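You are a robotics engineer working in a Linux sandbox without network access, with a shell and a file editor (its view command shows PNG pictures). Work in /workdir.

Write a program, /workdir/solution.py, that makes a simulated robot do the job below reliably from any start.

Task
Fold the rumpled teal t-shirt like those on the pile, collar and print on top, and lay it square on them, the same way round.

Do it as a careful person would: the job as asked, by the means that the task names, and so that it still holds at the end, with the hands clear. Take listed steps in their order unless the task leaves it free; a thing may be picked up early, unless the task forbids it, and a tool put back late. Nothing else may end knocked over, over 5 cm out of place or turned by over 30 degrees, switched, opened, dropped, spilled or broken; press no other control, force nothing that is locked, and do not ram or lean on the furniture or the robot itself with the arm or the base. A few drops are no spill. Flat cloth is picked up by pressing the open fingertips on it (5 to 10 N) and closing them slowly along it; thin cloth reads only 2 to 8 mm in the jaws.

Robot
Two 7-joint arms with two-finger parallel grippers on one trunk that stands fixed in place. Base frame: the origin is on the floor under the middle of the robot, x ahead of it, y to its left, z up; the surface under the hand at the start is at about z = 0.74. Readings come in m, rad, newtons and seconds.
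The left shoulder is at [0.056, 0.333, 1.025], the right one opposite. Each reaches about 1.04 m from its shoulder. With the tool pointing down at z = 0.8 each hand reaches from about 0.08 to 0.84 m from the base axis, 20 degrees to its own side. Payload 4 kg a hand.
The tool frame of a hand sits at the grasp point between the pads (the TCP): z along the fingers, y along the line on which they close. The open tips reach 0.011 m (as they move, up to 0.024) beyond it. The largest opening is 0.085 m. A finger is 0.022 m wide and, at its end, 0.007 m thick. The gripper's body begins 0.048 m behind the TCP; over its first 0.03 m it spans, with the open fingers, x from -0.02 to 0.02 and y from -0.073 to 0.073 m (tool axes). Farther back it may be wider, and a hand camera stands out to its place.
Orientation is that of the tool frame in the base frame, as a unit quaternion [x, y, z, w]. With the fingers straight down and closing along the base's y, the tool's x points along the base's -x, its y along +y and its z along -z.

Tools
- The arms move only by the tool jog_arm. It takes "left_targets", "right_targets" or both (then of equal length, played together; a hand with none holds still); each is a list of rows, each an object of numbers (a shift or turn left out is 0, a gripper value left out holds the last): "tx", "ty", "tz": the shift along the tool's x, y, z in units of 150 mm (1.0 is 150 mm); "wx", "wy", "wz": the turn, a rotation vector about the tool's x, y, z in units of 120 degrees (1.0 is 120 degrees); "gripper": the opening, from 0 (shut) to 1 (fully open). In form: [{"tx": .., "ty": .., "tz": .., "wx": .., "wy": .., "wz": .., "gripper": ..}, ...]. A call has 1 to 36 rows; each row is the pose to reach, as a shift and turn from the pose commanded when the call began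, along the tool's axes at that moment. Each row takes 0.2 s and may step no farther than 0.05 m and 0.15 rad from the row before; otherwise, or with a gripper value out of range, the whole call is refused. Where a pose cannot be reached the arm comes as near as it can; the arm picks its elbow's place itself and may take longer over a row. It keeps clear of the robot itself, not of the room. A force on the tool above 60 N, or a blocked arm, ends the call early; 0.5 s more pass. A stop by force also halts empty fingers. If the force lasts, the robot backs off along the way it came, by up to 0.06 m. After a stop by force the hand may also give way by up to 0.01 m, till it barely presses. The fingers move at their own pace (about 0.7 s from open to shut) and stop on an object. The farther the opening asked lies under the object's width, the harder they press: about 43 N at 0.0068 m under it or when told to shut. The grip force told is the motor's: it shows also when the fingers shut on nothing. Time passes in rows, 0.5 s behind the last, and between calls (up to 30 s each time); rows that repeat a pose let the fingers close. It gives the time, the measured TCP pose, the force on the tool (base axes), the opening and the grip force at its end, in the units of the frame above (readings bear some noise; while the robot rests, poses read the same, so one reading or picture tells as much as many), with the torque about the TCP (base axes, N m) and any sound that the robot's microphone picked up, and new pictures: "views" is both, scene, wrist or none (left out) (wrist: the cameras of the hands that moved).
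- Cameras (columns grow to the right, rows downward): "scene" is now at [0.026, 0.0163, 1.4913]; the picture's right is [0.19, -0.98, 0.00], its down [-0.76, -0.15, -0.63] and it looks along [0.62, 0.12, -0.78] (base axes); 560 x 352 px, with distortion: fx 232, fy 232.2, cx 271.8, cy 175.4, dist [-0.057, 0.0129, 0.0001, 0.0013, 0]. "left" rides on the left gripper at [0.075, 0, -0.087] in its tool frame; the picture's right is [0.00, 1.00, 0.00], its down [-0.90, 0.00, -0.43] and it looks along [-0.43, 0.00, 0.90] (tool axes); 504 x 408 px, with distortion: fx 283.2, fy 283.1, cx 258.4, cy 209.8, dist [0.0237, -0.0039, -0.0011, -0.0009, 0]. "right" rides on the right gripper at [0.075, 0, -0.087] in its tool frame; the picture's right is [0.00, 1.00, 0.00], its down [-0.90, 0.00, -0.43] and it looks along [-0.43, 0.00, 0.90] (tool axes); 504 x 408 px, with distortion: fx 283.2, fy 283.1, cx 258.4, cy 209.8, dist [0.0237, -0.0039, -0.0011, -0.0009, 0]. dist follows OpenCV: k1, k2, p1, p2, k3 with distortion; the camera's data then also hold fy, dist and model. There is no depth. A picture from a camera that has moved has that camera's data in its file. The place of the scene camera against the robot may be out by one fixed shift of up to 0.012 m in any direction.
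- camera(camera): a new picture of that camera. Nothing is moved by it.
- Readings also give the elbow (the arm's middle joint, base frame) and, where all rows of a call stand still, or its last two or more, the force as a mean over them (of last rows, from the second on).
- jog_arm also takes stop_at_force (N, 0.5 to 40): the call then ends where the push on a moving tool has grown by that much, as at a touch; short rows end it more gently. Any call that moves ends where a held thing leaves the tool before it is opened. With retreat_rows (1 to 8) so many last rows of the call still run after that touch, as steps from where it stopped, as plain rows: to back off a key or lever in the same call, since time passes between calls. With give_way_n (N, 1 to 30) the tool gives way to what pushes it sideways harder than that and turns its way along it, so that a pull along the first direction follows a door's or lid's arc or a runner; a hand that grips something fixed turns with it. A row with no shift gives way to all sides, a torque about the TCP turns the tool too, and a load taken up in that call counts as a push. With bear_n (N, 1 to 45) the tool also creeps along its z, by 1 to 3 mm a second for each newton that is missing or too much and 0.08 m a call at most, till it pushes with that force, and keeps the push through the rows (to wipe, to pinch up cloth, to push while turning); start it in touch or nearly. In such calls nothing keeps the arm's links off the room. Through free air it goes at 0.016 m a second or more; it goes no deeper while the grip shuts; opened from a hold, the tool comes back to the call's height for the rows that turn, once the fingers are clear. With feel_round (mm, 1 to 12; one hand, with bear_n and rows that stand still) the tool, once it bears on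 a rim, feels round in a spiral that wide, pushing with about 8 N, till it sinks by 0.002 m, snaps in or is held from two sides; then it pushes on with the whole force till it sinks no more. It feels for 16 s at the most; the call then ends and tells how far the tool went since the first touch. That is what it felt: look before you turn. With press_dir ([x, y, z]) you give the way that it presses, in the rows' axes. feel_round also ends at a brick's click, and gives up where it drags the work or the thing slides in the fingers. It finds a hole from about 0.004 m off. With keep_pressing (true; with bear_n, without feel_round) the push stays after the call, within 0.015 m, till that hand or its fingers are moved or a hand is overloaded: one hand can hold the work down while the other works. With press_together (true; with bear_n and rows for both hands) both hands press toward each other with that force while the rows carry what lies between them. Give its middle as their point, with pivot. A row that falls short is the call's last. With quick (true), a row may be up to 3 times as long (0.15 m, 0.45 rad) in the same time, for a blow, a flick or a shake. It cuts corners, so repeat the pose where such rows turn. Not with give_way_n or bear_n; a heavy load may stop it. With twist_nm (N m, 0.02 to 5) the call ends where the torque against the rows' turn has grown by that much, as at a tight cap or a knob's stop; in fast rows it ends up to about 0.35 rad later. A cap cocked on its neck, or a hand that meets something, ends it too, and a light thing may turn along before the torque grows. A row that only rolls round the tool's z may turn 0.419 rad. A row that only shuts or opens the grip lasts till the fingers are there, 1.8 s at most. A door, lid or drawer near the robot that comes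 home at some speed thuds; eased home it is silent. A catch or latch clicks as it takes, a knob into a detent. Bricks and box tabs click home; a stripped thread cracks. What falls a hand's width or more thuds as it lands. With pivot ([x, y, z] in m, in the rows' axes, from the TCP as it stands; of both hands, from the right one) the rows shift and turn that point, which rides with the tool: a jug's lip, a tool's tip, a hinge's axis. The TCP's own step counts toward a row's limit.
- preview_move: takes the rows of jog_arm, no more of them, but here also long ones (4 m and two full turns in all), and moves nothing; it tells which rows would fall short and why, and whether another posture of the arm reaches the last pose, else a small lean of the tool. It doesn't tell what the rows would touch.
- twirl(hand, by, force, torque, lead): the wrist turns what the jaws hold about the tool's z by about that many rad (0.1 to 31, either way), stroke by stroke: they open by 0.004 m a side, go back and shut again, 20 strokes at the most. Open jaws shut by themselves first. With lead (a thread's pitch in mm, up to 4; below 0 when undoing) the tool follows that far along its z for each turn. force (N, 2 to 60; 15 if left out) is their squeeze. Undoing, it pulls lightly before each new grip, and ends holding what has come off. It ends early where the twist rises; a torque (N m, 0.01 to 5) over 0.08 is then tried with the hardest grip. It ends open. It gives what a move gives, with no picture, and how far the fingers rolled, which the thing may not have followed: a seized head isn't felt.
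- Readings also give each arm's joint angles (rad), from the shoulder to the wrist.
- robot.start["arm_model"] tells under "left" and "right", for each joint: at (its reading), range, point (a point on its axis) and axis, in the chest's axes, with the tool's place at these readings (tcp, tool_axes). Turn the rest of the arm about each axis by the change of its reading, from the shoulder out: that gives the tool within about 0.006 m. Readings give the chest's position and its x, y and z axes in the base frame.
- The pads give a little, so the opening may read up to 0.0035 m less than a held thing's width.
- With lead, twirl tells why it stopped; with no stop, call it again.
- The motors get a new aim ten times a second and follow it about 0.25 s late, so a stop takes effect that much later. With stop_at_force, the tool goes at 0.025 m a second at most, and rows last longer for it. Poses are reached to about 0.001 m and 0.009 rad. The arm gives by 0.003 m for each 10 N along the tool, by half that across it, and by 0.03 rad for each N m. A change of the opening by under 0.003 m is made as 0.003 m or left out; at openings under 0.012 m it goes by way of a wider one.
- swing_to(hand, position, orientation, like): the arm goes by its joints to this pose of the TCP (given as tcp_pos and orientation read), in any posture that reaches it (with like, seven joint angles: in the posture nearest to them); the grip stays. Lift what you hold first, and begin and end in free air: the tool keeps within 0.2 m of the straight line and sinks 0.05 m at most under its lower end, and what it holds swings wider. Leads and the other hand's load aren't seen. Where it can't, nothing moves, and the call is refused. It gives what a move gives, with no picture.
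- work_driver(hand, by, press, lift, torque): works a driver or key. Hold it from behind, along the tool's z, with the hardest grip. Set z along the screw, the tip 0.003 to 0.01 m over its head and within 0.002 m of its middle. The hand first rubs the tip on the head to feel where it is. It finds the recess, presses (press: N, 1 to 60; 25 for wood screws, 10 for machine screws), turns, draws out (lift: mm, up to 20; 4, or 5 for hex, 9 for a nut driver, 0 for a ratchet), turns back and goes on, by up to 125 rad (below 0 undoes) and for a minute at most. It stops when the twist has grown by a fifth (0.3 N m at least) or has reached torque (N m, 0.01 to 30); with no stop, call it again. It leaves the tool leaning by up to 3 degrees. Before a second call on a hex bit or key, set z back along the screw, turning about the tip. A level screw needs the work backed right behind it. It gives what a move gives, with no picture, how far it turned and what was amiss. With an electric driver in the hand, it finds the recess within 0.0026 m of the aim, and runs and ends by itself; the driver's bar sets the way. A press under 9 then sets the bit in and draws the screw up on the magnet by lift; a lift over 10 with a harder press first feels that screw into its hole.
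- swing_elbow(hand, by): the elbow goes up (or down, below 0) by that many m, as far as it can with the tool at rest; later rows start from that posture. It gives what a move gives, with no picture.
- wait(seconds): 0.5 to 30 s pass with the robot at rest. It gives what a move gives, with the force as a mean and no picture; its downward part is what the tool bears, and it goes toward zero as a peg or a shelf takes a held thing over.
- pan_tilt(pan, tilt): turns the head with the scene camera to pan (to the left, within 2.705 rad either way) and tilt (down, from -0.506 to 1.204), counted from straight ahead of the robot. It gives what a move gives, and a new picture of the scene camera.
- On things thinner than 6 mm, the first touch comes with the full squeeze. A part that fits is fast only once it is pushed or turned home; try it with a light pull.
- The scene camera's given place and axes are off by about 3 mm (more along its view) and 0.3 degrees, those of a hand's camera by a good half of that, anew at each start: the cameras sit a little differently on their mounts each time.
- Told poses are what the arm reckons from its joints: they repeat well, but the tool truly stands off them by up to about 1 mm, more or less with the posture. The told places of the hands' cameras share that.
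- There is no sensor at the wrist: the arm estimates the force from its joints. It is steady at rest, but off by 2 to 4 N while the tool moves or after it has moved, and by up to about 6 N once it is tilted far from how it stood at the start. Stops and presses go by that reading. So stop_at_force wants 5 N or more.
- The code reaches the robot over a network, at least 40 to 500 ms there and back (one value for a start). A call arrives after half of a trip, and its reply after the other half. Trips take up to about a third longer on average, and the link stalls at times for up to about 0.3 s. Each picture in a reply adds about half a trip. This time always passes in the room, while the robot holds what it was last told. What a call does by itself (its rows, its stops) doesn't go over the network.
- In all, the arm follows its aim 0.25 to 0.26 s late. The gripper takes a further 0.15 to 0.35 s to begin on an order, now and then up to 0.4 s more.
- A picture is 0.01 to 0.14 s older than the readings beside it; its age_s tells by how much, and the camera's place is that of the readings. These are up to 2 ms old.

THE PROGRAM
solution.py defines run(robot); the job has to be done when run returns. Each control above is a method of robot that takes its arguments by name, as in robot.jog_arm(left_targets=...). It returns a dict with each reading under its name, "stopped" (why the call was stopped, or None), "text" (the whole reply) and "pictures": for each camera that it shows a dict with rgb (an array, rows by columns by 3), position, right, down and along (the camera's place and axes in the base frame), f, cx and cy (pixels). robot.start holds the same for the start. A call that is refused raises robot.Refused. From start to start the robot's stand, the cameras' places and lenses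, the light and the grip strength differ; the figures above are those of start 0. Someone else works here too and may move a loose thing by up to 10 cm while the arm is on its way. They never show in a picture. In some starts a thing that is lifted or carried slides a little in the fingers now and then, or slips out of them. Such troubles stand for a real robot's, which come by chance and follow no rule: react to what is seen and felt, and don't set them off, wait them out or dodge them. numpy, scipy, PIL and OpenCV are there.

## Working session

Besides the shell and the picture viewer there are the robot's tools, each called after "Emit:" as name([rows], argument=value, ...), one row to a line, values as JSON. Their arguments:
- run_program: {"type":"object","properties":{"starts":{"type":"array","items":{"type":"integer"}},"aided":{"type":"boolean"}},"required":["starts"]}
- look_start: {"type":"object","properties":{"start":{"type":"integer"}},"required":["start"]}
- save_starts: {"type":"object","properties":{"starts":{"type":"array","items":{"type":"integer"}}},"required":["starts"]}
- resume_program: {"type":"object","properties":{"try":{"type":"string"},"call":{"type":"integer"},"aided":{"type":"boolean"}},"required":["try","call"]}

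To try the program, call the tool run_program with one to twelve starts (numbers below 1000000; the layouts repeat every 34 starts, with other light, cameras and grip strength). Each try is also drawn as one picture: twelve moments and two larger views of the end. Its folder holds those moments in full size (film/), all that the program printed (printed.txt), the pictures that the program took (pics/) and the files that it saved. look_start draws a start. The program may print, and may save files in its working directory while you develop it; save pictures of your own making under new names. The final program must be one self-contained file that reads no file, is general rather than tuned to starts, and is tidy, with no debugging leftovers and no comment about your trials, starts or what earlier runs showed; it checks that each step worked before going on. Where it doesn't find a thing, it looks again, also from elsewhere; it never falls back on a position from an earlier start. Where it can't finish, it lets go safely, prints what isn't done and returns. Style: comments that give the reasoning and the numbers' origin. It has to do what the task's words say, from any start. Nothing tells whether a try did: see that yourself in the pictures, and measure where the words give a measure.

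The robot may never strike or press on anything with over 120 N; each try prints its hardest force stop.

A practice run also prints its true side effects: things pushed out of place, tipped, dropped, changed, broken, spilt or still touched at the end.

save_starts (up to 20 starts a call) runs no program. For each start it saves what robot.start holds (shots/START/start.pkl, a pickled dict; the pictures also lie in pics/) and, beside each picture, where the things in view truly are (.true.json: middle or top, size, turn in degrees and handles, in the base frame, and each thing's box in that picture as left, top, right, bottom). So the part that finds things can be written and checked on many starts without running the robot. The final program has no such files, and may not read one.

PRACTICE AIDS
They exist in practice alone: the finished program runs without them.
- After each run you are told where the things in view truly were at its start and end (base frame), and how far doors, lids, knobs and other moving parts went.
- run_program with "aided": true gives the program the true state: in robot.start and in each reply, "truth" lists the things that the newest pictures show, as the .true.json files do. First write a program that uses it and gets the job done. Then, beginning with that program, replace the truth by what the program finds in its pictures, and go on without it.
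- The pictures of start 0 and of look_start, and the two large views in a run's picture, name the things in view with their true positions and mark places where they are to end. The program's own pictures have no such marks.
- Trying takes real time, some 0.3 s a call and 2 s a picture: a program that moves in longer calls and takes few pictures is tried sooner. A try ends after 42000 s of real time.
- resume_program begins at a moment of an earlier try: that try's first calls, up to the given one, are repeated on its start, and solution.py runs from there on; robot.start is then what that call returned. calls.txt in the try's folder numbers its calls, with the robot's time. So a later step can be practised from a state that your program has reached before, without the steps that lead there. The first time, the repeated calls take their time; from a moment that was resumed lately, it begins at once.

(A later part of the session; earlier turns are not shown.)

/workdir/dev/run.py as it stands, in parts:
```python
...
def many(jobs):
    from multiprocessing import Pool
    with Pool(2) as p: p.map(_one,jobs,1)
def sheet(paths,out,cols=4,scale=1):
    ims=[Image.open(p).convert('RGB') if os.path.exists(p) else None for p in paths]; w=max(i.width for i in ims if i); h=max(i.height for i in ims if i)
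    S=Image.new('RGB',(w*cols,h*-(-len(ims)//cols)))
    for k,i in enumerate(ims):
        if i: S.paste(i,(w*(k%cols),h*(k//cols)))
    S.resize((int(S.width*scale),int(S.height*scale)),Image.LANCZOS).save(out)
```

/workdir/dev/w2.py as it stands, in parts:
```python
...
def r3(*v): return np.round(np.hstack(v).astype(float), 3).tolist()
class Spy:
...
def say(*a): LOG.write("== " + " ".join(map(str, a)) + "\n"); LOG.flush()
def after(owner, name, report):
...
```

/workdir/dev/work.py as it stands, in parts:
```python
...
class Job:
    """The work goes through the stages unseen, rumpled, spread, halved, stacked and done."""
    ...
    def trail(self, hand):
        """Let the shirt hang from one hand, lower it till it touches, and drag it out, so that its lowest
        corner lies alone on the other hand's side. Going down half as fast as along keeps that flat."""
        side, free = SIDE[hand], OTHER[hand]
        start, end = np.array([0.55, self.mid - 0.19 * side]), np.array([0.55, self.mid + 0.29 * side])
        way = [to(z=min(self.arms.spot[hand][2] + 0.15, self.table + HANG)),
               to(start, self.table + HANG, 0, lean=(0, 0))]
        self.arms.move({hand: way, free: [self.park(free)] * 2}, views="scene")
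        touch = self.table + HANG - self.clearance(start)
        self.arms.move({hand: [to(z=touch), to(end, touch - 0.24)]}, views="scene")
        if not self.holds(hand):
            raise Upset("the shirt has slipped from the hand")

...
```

```bash
cd /workdir/dev; ls /tmp/m/c/pics | head -40; cat v17.py; sed -n 1,200p mock.py | head -220
```

```text
000_left.json
000_left.png
000_right.json
000_right.png
000_scene.json
000_scene.png
003_scene.json
003_scene.png
004_scene.json
004_scene.png
008_left.json
008_left.png
008_right.json
008_right.png
008_scene.json
008_scene.png
009_left.json
009_left.png
009_right.json
009_right.png
009_scene.json
009_scene.png
010_left.json
010_left.png
010_right.json
010_right.png
010_scene.json
010_scene.png
011_scene.json
011_scene.png
012_scene.json
012_scene.png
013_left.json
013_left.png
013_scene.json
013_scene.png
014_left.json
014_left.png
014_scene.json
014_scene.png
from feat import *
tiles=[]
for run in sorted(glob.glob(f'/workdir/runs/{sys.argv[1]}_start*')):
    s=run[-3:]
    fs=sorted(glob.glob(run+'/pics/*_left.json')+glob.glob(run+'/pics/*_right.json')); nums=[f.split('/')[-1][:3] for f in fs]
    for f,n in zip(fs,nums):
        if nums.count(n)!=1: continue
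        sc=f'{run}/pics/{int(n)-1:03d}_scene.png'
        if not os.path.exists(sc) or f'{int(n)-1:03d}' in nums: continue
        p=load(sc); q=load(f[:-5]+'.png')
        # a trail: the picture two calls before is a squeeze or let-go; tell by the cloth rising to a hand
        wall=np.dstack([np.full(PLAN.shape[:2],0.55),PLAN[...,1],PLAN[...,0]+0.4]); v=View(wall,(p,np.zeros(p['rgb'].shape[:2],bool)))
        side=-1 if 'left' in f else 1
        if (v.cloth&(abs(wall[...,2]-0.99)<0.02)&(abs(wall[...,1]-side*0.28)<0.1)).sum()<60 or v.cloth[(abs(wall[...,2]-0.99)<0.02)&(abs(wall[...,1])<0.1)].any(): continue
        c=q['position']+q['along']*0.0; g=np.arange(0.25,-0.25,-0.00125)
        G=np.stack([*np.meshgrid(0.55+g*0.6,-side*0.03+g*0.6,indexing='ij'),np.full((len(g),)*2,0.75)],-1)
        im=lay_out(q,q['rgb'],G); im=(255*np.clip(im/220.,0,1)**0.6).astype(np.uint8); im=cv2.resize(im,(280,280),interpolation=cv2.INTER_AREA)
        if side==1: im=np.ascontiguousarray(im[:,::-1])
        cv2.putText(im,f'{s}/{n}',(3,16),0,0.6,(255,0,0),2); tiles.append(im)
cols=7
tiles+= [np.zeros_like(tiles[0])]*(-len(tiles)%cols)
Image.fromarray(np.vstack([np.hstack(tiles[i:i+cols]) for i in range(0,len(tiles),cols)])).save('t.png')
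"""Local stand-in for the robot: same API, own cloth model and renderer."""
import numpy as np, cv2, math, pickle, json, os, time, copy
from PIL import Image
from scipy.spatial.transform import Rotation as Rot
from scipy.spatial import ConvexHull
import cloth as CL
from cloth import Cloth, v4, raster, F, I
from kin import Arm
HERE=os.path.dirname(os.path.abspath(__file__))
class Refused(Exception): pass
def tipx(w): return 0.011+0.0571*(math.sqrt(1-((w/2-0.0051)/0.0571)**2)-0.7556)
rv=lambda v:Rot.from_rotvec(v).as_matrix()
H=('left','right')
def texture(S):
    t=np.zeros((800,800,3),np.uint8); t[:]=(34,104,96)
    cv2.putText(t,'BRAMELUNE',(305,200),0,1.05,(215,220,205),5); cv2.putText(t,'taps and bottles',(328,236),0,0.55,(215,220,205),2)
    cv2.ellipse(t,(400,0),(95,85),0,0,180,(25,80,75),3)
    return t
def tube(a,b,r,n=8):
    d=b-a; u=np.cross(d,[0.3,0.5,0.8]); u/=np.linalg.norm(u); w=np.cross(d/np.linalg.norm(d),u); d1=d/np.linalg.norm(d)
    ring=np.array([u*math.cos(t)+w*math.sin(t) for t in np.arange(n)*2*math.pi/n])*r
    cs=[(a-d1*r*0.8,0.2)]+[(a+d*s,1) for s in np.linspace(0,1,5)]+[(b+d1*r*0.8,0.2)]
    V=np.vstack([c+ring*k for c,k in cs]); T=[]
    for s in range(len(cs)-1):
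        for i in range(n): j=(i+1)%n; T+=[(s*n+i,s*n+j,s*n+n+i),(s*n+j,s*n+n+j,s*n+n+i)]
    return V,np.array(T)
def segdist(a,b,c,d):
    t=np.linspace(0,1,7)[:,None]; P=a+(b-a)*t; e=d-c; u=np.clip((P-c)@e/(e@e),0,1)[:,None]
    return np.linalg.norm(P-c-u*e,axis=1).min()
class Robot:
    Refused=Refused
    def __init__(s,start=1,heap=0,out=None,aided=False,nocloth=False,slip=0.,**kw):
        s.rng=np.random.default_rng(start*100+(heap or 0)); d=pickle.load(open(f'{HERE}/../shots/{start%34}/start.pkl','rb'))
        tr=json.load(open(f'{HERE}/../shots/{start%34}/pics/000_scene.true.json'))['things']
        s.pile=np.array(tr[1]['centre'][:2]); s.x0=s.pile[0]-0.204; s.y0=s.pile[1]-0.826; s.aided=aided; s.out=out; s.nocloth=nocloth; s.slip=slip
        s.model=d['arm_model']; s.arm={h:Arm(s.model[h],np.array(d['chest position'])) for h in H}; s.q={h:s.arm[h].at.copy() for h in H}
        s.pose={h:s.arm[h].fk(s.q[h])[:2] for h in H}; s.cmd=dict(s.pose); s.w={h:0.085 for h in H}; s.aim=dict(s.w); s.force={h:0. for h in H}; s.hold={h:None for h in H}
        s.head=list(d['head pan, tilt']); s.f=d['pictures']['scene']['f']; s.clock=0.; s.quiet=9.; s.active=0.; s.n=0; s.film=[]; s.warned=set(); s.nextfilm=0; s.events=[]
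        s.camerr=np.array([0.006,-0.007,0.004])+s.rng.normal(0,0.002,3)
        s.c=c=Cloth(**kw); s.tex=texture(c.S); s.setboxes()
        hp=pickle.load(open(f'{HERE}/heaps.pkl','rb')) if heap is not None else None
        if hp is not None and len(hp[0])==c.n:
            x=hp[heap%len(hp)].copy(); x[:,:2]-=x[:,:2].mean(0); n=x[c.neck,:2]; t=np.array(tr[0]['neck'][:2])-tr[0]['centre'][:2]
            c.x[:,:3]=x@rv([0,0,math.atan2(t[1],t[0])-math.atan2(n[1],n[0])]).T+[*tr[0]['centre'][:2],0]
        s.start=s.reply(None,['scene','right','left']); s.start['arm_model']=s.model
    def setboxes(s):
        x0,y0,p=s.x0,s.y0,s.pile
        s.B=[((x0,y0,0.715),(x0+0.75,y0+1,0.74),s.c.mut),((p[0]-0.177,p[1]-0.14,0.73),(p[0]+0.177,p[1]+0.14,0.779),0.6),((-1,y0+1.01,0),(2,2,3),0.4),((x0+0.76,-2,0),(2,2,3),0.4),((-2,-2,-1),(2,2,0),0.5),((-0.2,-0.45,0.72),(0.17,0.45,0.74),0.4)]
        s.c.boxes(s.B)
    def surf(s,p):
        return max([hi[2] for lo,hi,m in s.B[:2] if lo[0]<p[0]<hi[0] and lo[1]<p[1]<hi[1]],default=0)
    def sink(s,p,R,w):
        tips=[p+R@[a,b,tipx(w)] for a in(-0.011,0.011) for b in(-w/2-0.004,w/2+0.004)]
        return max(s.surf(t)-t[2] for t in tips)
    def warn(s,m):
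        k=(m[:18],s.n)
        if k not in s.warned: s.warned.add(k); s.events.append((round(s.clock,1),m)); print(f'  !!MOCK {s.clock:.1f} {m}')
    def links(s,h):
        p,R,P,A=s.arm[h].fk(s.q[h]); p,R=s.pose[h]; w=s.w[h]
        L=[(P[1],P[3],0.055),(P[3],P[5],0.047),(P[5],p-R[:,2]*0.15,0.046),(p+R@[0,-0.03-w/4,-0.065],p+R@[0,0.03+w/4,-0.065],0.022),(p-R[:,2]*0.15,p-R[:,2]*0.09,0.04),(p+R@[0.075,0,-0.105],p+R@[0.06,0,-0.16],0.022)]
        return L+[(p+R@[0,k*(w/2+0.006),tipx(w)-0.006],p+R@[0,k*(w/2+0.01),-0.05],0.008) for k in(-1,1)]
    def check(s):
        L={h:s.links(h) for h in H}
        for h in H:
            for k,(a,b,r) in enumerate(L[h]):
                for e in(a,b):
                    if e[1]+r>s.y0+1.01 or e[0]+r>s.x0+0.76: s.warn(f'wall {h} link {k}')
                    if k<6 and e[2]-r<s.surf(e): s.warn(f'table {h} link {k}')
                if k>0 and segdist(a,b,np.array([-0.04,0,0.8]),np.array([-0.02,0,1.5]))<r+0.07: s.warn(f'head {h} link {k}')
        d=min((segdist(a,b,c,e)-r-q,i,j) for i,(a,b,r) in enumerate(L['left'][:6]) for j,(c,e,q) in enumerate(L['right'][:6]))
        if d[0]<0.015: s.warn(f'arms close together {d}')
    def tick(s,goal,dt=0.2):
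        """goal: {hand:(p,R)}; hands go there in dt"""
        old=dict(s.pose); w0=dict(s.w); c=s.c; s.over=0
        for h in H:
            floor=0.003 if s.hold[h] is not None and len(s.hold[h][0]) else 0.
            s.w[h]+=np.clip(max(s.aim[h],floor)-s.w[h],-0.12*dt,0.12*dt)
            p,R=goal.get(h,s.cmd[h]); pen=max(0,s.sink(p,R,s.w[h])); s.force[h]=pen*4000+(4 if pen>0 else 0)
            if s.force[h]>60: s.warn(f'force {h} {s.force[h]:.0f}')
            p=p+[0,0,pen]
            if np.abs(p-old[h][0]).max()>1e-5 or np.abs(R-old[h][1]).max()>1e-5:
                s.q[h],e=s.arm[h].ik(s.q[h],p,R)
                if e>0.003: s.warn(f'short {h} {e:.3f} at {p.round(2)} q {s.q[h].round(2)}'); p,R=s.arm[h].fk(s.q[h])[:2]
            s.pose[h]=(p,R)
        s.check(); s.clock+=dt
        if s.nocloth: return
        near=any(np.linalg.norm(c.x[:,:3]-(s.pose[h][0]+s.pose[h][1][:,2]*0.01),axis=1).min()<0.06 for h in H)
        if near: s.quiet=0
        if s.quiet>0.6: return
        s.active+=dt; n=max(1,round(dt/0.008)); caps={h:s.links(h)[2:] for h in H}; back=c.x.copy()
        for h in H:
            p,R=old[h]
            if s.w[h]<w0[h]-1e-6 and s.hold[h] is None and s.aim[h]<0.03 or s.hold[h] is None and s.w[h]<w0[h]-1e-6 and s.force[h]>0:
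                l=(c.x[:,:3]-p)@R; t=tipx(w0[h]); sel=np.where((np.abs(l[:,0])<0.0135)&(np.abs(l[:,1])<w0[h]/2+0.006)&(l[:,2]<t+0.003)&(l[:,2]>-0.03)&(c.w>0))[0]
                a=l[sel]; b=a.copy(); b[:,1]*=0.06; hgt=t-a[:,2]
                ymax=np.abs(a[:,1]).max(initial=0); b[:,2]=tipx(0)-np.minimum(0.05,hgt+0.8*(ymax-np.abs(a[:,1])))
                if len(sel): c.w[sel]=0; s.hold[h]=(sel,a,b,w0[h])
            elif s.hold[h] is not None and (s.w[h]>w0[h]+1e-6 or s.w[h]<0.004 and s.pose[h][0][2]>0.85 and s.rng.random()<s.slip*dt):
                if s.w[h]<=w0[h]+1e-6: s.warn(f'slip {h}'); s.slipped=True
                c.w[s.hold[h][0]]=1; s.hold[h]=None
        ws={h:Rot.from_matrix(old[h][1].T@s.pose[h][1]).as_rotvec() for h in H}
        for i in range(n):
            u=(i+1)/n; C=[];Rr=[]
            for h in H:
                p=old[h][0]+(s.pose[h][0]-old[h][0])*u; w=w0[h]+(s.w[h]-w0[h])*u; vel=(s.pose[h][0]-old[h][0])/dt
                if s.hold[h] is not None:
                    R=old[h][1]@rv(ws[h]*u); sel,a,b,wa=s.hold[h]; k=min(1,(wa-w)/(wa-0.003)); l=a+(b-a)*k
                    c.kv[sel,:3]=(l@R.T+p-c.x[sel,:3])/0.008
                if near:
                    for j,(a,b,r) in enumerate(caps[h]):
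                        if j>=4 and (s.hold[h] is not None or w<0.012): continue
                        C.append((a-vel*dt*(1-i/n),b-a,vel)); Rr.append(r)
            c.caps(np.array(C).reshape(-1,3,3),Rr); c.advance()
        s.quiet=s.quiet+dt if np.percentile(np.abs(c.x-back).max(1),99)<0.004*dt else 0
        if all(s.hold[h] is not None for h in H):
            a,b=(s.hold[h][0] for h in H); rest=np.linalg.norm(c.U[a,None,:2]-c.U[None,b,:2],axis=2); cur=np.linalg.norm(c.x[a,None,:3]-c.x[None,b,:3],axis=2)
            s.over=(cur-rest).max()-0.01
            if (cur-rest).max()>0.06: s.warn(f'overstretched by {(cur-rest).max():.3f}')
        if s.out and s.active>=s.nextfilm: s.nextfilm=s.active+1.; s.film.append(s.shot())
    def shot(s,big=1):
        o=np.array([0.15,-1.15,1.6]); al=np.array([0.55,0.1,0.9])-o; al/=np.linalg.norm(al); r=np.cross(al,[0,0,1]); r/=np.linalg.norm(r)
        im=s.render(dict(position=o,right=r,down=np.cross(al,r),along=al,f=290*big,fy=290*big,cx=130*big,cy=110*big),260*big,220*big,True)
        cv2.putText(im,f'{s.clock:.0f}',(2,12),0,0.45,(255,0,0)); return im
    def render(s,p,W,Hh,thin=False):
        o=p['position']; M=np.array([p['right'],p['down'],p['along']]); u,v=np.meshgrid((np.arange(W)-p['cx'])/p['f'],(np.arange(Hh)-p['cy'])/p['fy'])
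        D=(np.stack([u,v,np.ones_like(u)],-1)@M).astype(F); D[np.abs(D)<1e-7]=1e-7; Z=np.zeros((Hh,W),F); im=np.zeros((Hh,W,3),F)
        for k,((lo,hi,m),col) in enumerate(zip(s.B,[(190,182,170),(30,92,86),(160,153,140),(165,158,145),(120,110,98),(50,50,52)])):
            t0=(np.array(lo,F)-o.astype(F))/D; t1=(np.array(hi,F)-o.astype(F))/D; tn=np.minimum(t0,t1).max(-1); hit=(tn<np.maximum(t0,t1).min(-1))&(tn>0); hit&=1/np.maximum(tn,1e-6)>Z
            Z[hit]=1/tn[hit]; im[hit]=col
            if k==1:
                P=o+D[hit]*tn[hit][:,None]; im[hit]=s.tex[np.clip(((hi[0]-P[:,0])*1000).astype(int),0,799),np.clip(((s.pile[1]-P[:,1])*1000+400).astype(int),0,799)]*np.where(P[:,2:]>0.778,0.9,0.6)
        O=np.zeros((Hh,W,4),F); ID=np.full((Hh,W),-1,I); c=s.c
        def draw(V,T,A,id0):
            l=(V-o)@M.T; z=np.where(l[:,2]>0.02,1/np.maximum(l[:,2],0.02),-1)
            raster(len(T),np.ascontiguousarray(T,I),v4(np.c_[l[:,0]*z*p['f']+p['cx'],l[:,1]*z*p['fy']+p['cy'],z]),A,W,Hh,Z,O,ID,id0)
        CL.normals(c.n,c.x,c.nrm,len(c.T),c.T); light=np.abs(c.nrm[:,:3]@[-0.35,-0.3,0.89])
        draw(c.x[:,:3],c.T,v4(np.c_[c.U[:,:2],light]),0)
        for h in H:
            for j,(a,b,r) in enumerate(s.links(h)):
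                if j==5 and p.get('hand')==h: continue
                V,T=tube(a,b,r*(0.3 if thin and j<3 else 1)); draw(V,T,v4(np.c_[np.full(len(V),215. if j<3 else 28.),np.zeros((len(V),2))]),100000)
        m=(ID>=0)&(ID<100000); a=O[m]; col=s.tex[np.clip((a[:,1]*1000).astype(int),0,799),np.clip((a[:,0]*1000+400).astype(int),0,799)].astype(F)
        col[c.side[ID[m]]==1]=(34,104,96) if not thin else (60,90,150); im[m]=col*(0.5+0.55*a[:,2:3]); m=ID>=100000; im[m]=O[m][:,:1]
        im=cv2.GaussianBlur(im,(0,0),0.6)+s.rng.normal(0,1.5,im.shape).astype(F)
        return np.clip(im,0,255).astype(np.uint8)
    def picture(s,name):
        if name=='scene':
            pan,t=s.head; al=np.array([math.cos(t)*math.cos(pan),math.cos(t)*math.sin(pan),-math.sin(t)]); r=np.array([math.sin(pan),-math.cos(pan),0]); dn=np.cross(al,r)
            p=dict(position=np.array([0,0,1.548])+al*0.06+dn*0.014,right=r,down=dn,along=al,f=s.f,fy=s.f,cx=272.,cy=175.); W,Hh=560,352; err=s.camerr
        else:
            t,R=s.pose[name]; p=dict(position=t+R@[0.075,0,-0.087],right=R[:,1],down=R@[-0.902,0,-0.432],along=R@[-0.432,0,0.902],f=283.2,fy=283.2,cx=258.,cy=210.,hand=name); W,Hh=504,408; err=0
        p['rgb']=s.render(p,W,Hh); p['position']=p['position']+err; p.update(dist=np.zeros(5),model='radial',age_s=0.03)
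        if s.out:
            Image.fromarray(p['rgb']).save(f'{s.out}/pics/{s.n:03d}_{name}.png'); json.dump({k:(v.tolist() if isinstance(v,np.ndarray) else v) for k,v in p.items() if k!='rgb'},open(f'{s.out}/pics/{s.n:03d}_{name}.json','w'))
        return p
    def truth(s):
        c=s.c; x=c.x[:,:3].astype(float); r=lambda a:np.round(a,3).tolist()
        return [dict(name='teal t-shirt',centre=r(x.mean(0)),corners=[],top_z=r(x[:,2].max()),own_corners=r(x[c.corner]),neck=r(x[c.neck])),dict(name='folded teal t-shirt',centre=[*r(s.pile),0.769])]
    def reply(s,stopped,cams=()):
        d=dict(stopped=stopped,text='',clock=round(s.clock,1))
        for h in H:
            p,R=s.pose[h]; d.update({h+'_tcp_pos':p.round(4).tolist(),h+'_orientation':Rot.from_matrix(R).as_quat().round(4).tolist(),h+'_wrist_force':(s.rng.normal(0,1,3)+[0,0,s.force[h]]).round(1).tolist(),
                h+'_opening':round(float(s.w[h]),4),h+'_grasp_force':33. if s.aim[h]<0.002 else 0.1,h+'_joint angles':s.q[h].round(3).tolist(),h+'_elbow':s.arm[h].fk(s.q[h])[2][3].round(3).tolist()})
        d['chest position']=[0,0,1.025]; d['head pan, tilt']=list(s.head); d['pictures']={c:s.picture(c) for c in cams}
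        if s.aided and cams: d['truth']=s.truth()
        s.n+=1; return d
    def jog_arm(s,left_targets=None,right_targets=None,views=None,stop_at_force=None,bear_n=None,quick=False):
        rows={h:r for h,r in zip(H,(left_targets,right_targets)) if r}; n=len(next(iter(rows.values()))); P={}
        if not 1<=n<=36 or any(len(r)!=n for r in rows.values()): raise Refused('row count')
        for h,rs in rows.items():
            p0,R0=s.cmd[h]; P[h]=[(p0,R0,None)]
            for r in rs:
                p=p0+R0@np.array([r.get(k,0) for k in('tx','ty','tz')])*0.15; R=R0@rv(np.array([r.get(k,0) for k in('wx','wy','wz')])*2*math.pi/3); k=3 if quick else 1
                w=Rot.from_matrix(P[h][-1][1].T@R).as_rotvec()
                if np.linalg.norm(p-P[h][-1][0])>0.05*k or np.linalg.norm(w)>(0.15*k if np.linalg.norm(w[:2])>1e-3 or quick else 0.419) or not 0<=r.get('gripper',0)<=1: raise Refused(f'row {len(P[h])} steps farther than a row can')
                P[h].append((p,R,r.get('gripper')))
        stopped=None; s.slipped=False; s.tick({},0.1)
        for i in range(1,n+1):
            for h in P:
                if P[h][i][2] is not None: s.aim[h]=P[h][i][2]*0.085
                p,R=P[h][i][:2]
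                if bear_n: p=p+R[:,2]*(0.0005-s.sink(p,R,s.w[h]))/max(0.3,-R[2,2])
                if stop_at_force and s.sink(p,R,s.w[h])>0: p=p+[0,0,s.sink(p,R,s.w[h])-0.0003]; stopped=f'stopped in row {i} ({h} hand): the force on the tool changed by as much as was asked'
                s.cmd[h]=(p,R)
            s.tick({h:s.cmd[h] for h in P})
            if all(np.abs(P[h][i][0]-P[h][i-1][0]).max()<1e-6 for h in P):
                while any(abs(s.w[h]-s.aim[h])>0.0035 for h in P): s.tick({})
            if stop_at_force and s.over>0.004: stopped='the force on the tool changed by as much as was asked'
            if s.slipped: stopped='a held thing left the tool'
            if stopped: break
        s.tick({},0.24); s.tick({},0.24)
        for h in P:
            if np.linalg.norm(s.pose[h][0]-s.cmd[h][0])>0.02: s.cmd[h]=s.pose[h]
        return s.reply(stopped,(['scene'] if views in('both','scene') else [])+(list(P) if views in('both','wrist') else []))
    def swing_to(s,hand,position,orientation,like=None):
        R=Rot.from_quat(orientation).as_matrix(); q,e=s.arm[hand].ik(like,np.array(position),R,200)
        if e>0.003: raise Refused('no posture')
        s.q[hand]=q; s.cmd[hand]=s.pose[hand]=(np.array(position),R); s.clock+=8; return s.reply(None)
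    def wait(s,seconds):
        for i in range(round(seconds/0.2)): s.tick({})
```

```bash
cd /workdir/dev; ls /tmp/m/c/pics/*scene.png | tr '\n' ' '; python3 - <<'EOF'
from run import sheet
import glob
P=[]
for n in 'cd':
    f=sorted(glob.glob(f'/tmp/m/{n}/pics/*_scene.png'))
    P+=f[9:15] if n=='c' else f[13:19]
sheet(P,'t.png',cols=3,scale=0.9)
EOF
```

```text
/tmp/m/c/pics/000_scene.png /tmp/m/c/pics/003_scene.png /tmp/m/c/pics/004_scene.png /tmp/m/c/pics/008_scene.png /tmp/m/c/pics/009_scene.png /tmp/m/c/pics/010_scene.png /tmp/m/c/pics/011_scene.png /tmp/m/c/pics/012_scene.png /tmp/m/c/pics/013_scene.png /tmp/m/c/pics/014_scene.png /tmp/m/c/pics/016_scene.png /tmp/m/c/pics/017_scene.png /tmp/m/c/pics/018_scene.png /tmp/m/c/pics/019_scene.png /tmp/m/c/pics/021_scene.png /tmp/m/c/pics/023_scene.png /tmp/m/c/pics/024_scene.png /tmp/m/c/pics/025_scene.png /tmp/m/c/pics/026_scene.png /tmp/m/c/pics/027_scene.png /tmp/m/c/pics/029_scene.png /tmp/m/c/pics/031_scene.png /tmp/m/c/pics/032_scene.png /tmp/m/c/pics/033_scene.png /tmp/m/c/pics/034_scene.png /tmp/m/c/pics/035_scene.png /tmp/m/c/pics/037_scene.png /tmp/m/c/pics/039_scene.png /tmp/m/c/pics/040_scene.png /tmp/m/c/pics/043_scene.png /tmp/m/c/pics/044_scene.png /tmp/m/c/pics/045_scene.png /tmp/m/c/pics/046_scene.png 
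```

View /workdir/dev/t.png

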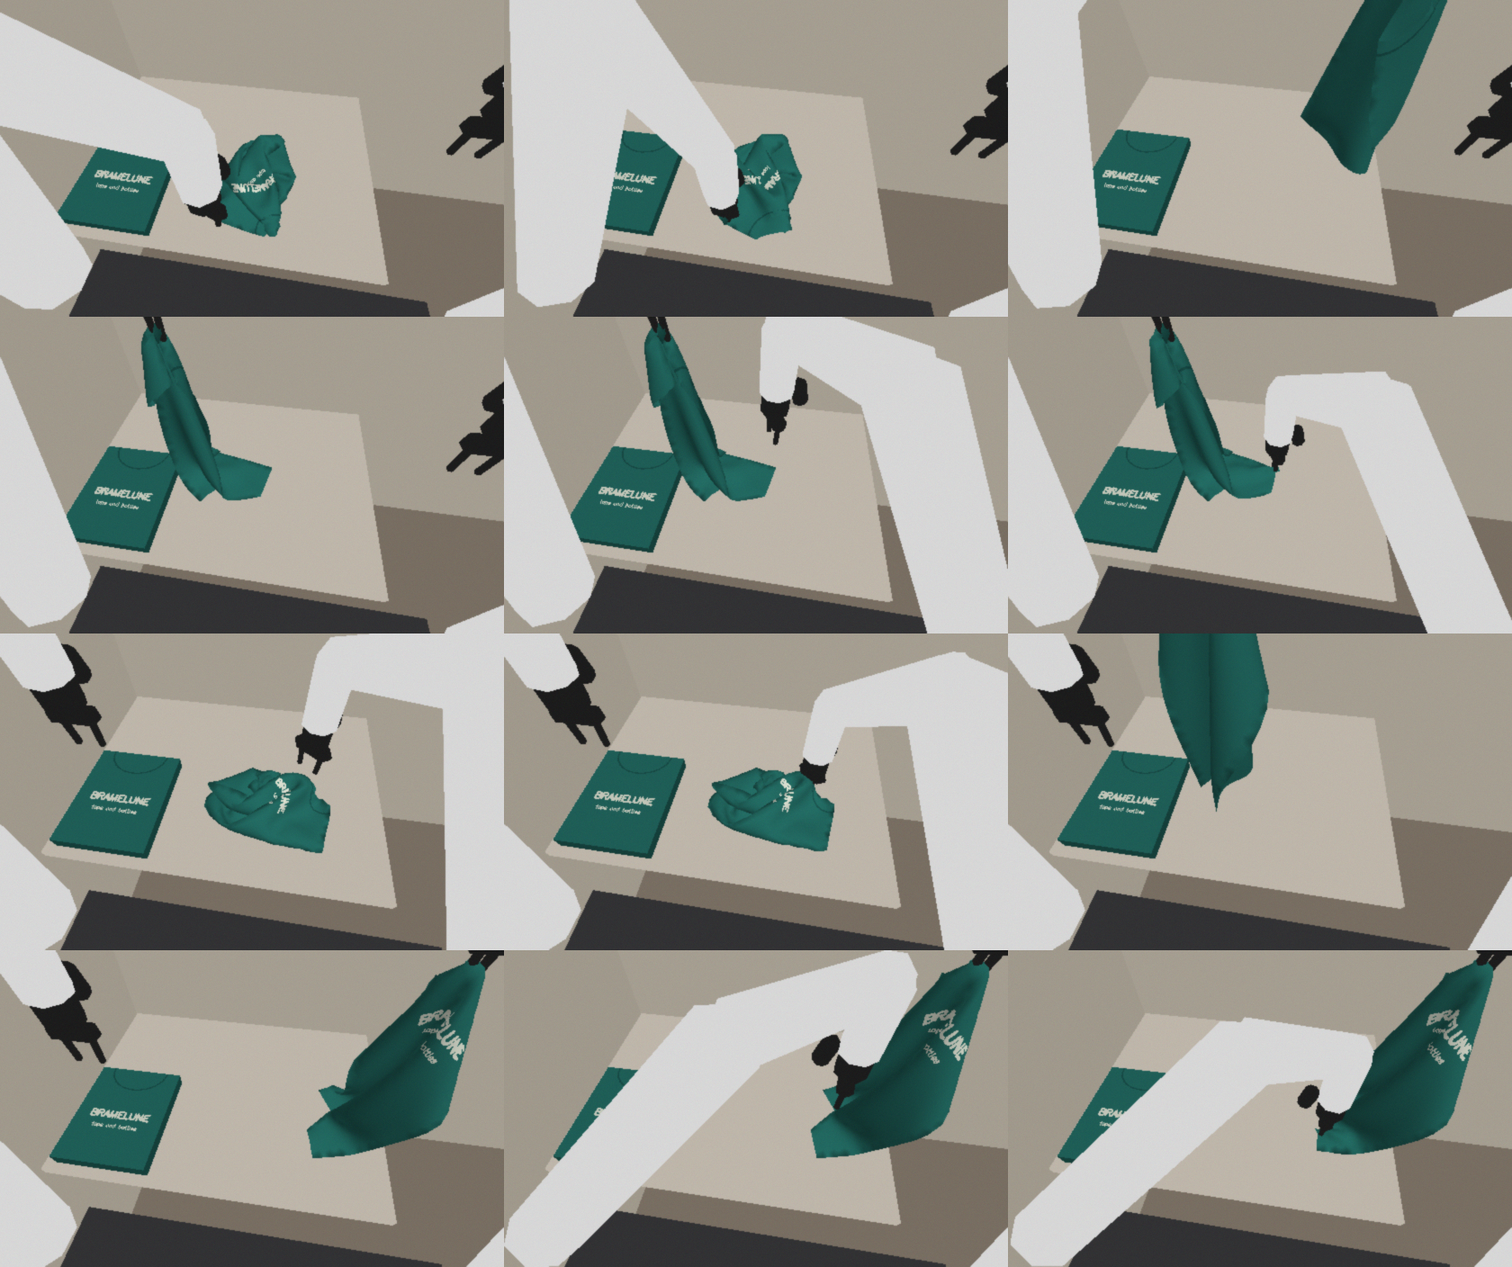

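```bash
cd /workdir/dev; sed -i 's/to(end, touch - 0.24)/to(end, touch - 0.26)/' work.py
cat > w3.py <<'EOF'


# ---- spreading experiment: ends after the first look at the flat shirt
class EndOfExperiment(Exception): pass
after(Job, "clearance", lambda l, o: say("clearance", round(float(o), 3)))
_fold_line, _call, _spread, ROUNDS = Job.fold_line, Spy.call, Job.spread, []
def _fl(self, *a):
    _fold_line(self, *a); raise EndOfExperiment("flat look taken")
def _c(s, name, **k):
    r = _call(s, name, **k)
    if r.get("clock", 0) > 250: raise EndOfExperiment("time")
    return r
_take_chest = Job.take_chest
def _tc(self):
    if self.stage == "spread": raise EndOfExperiment("new round")
    return _take_chest(self)
Job.fold_line, Spy.call, Job.take_chest = _fl, _c, _tc
EOF
cat core.py work.py w2.py w3.py | python3 -c "
import sys
s=sys.stdin.read()
k='            if corner and of_hem and share'
assert s.count(k)==1
s=s.replace(k,'            say(\"lay\", r3(ahead, aside, share), of_hem, bool(corner), round(self.arms.read[\"clock\"]))\n'+k)
open('../solution.py','w').write(s)"
cat > k7.py <<'EOF'
from run import *
S=open('../solution.py').read()
many([((S,14,0),dict(name='c',nocloth=False))])
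EOF
time timeout 500 python3 k7.py; tail -5 /tmp/m/c/printed.txt; grep "==" /tmp/m/c/log.txt
```

```text
  File "sol", line 1227, in g
  File "sol", line 982, in halve
  File "sol", line 1268, in _fl
sol.EndOfExperiment: flat look taken
END clock 147 active 97 real 185
== table [0.74, 0.2, -0.365] pile [0.78, 0.404, 0.465, 0.0, 0.359, 0.281, 0.158, 873.0]
== grip [3.0]
== clearance 0.0
== grip [3.0]
== span 0.67
== lay [0.322, 0.203, 0.846] True False 72
== grip [3.0]
== span 0.52
== lay [0.385, -0.025, 0.856] True True 92
== grip [3.0]
== hem [0.385, -0.025] tries 2
== span 0.33
== spread -> None spread 119
== shoulders True [0.161] [0.363]
== grip [3.0, 3.0]
== span 0.343
== shake_out -> True spread 143
== flat [0.417] width,twist,climb,taper,stray,aside,ahead,below [0.16, 0.1, 0.11, 0.04, 0.09, 0.42, 0.23, -0.38] w,depth [0.444, 0.161]
real	3m8.181s
user	3m5.891s
sys	0m0.921s
```

```bash
cd /workdir; grep -c EndOfExperiment solution.py; python3 -m py_compile solution.py && echo ok
```

```text
4
ok
```

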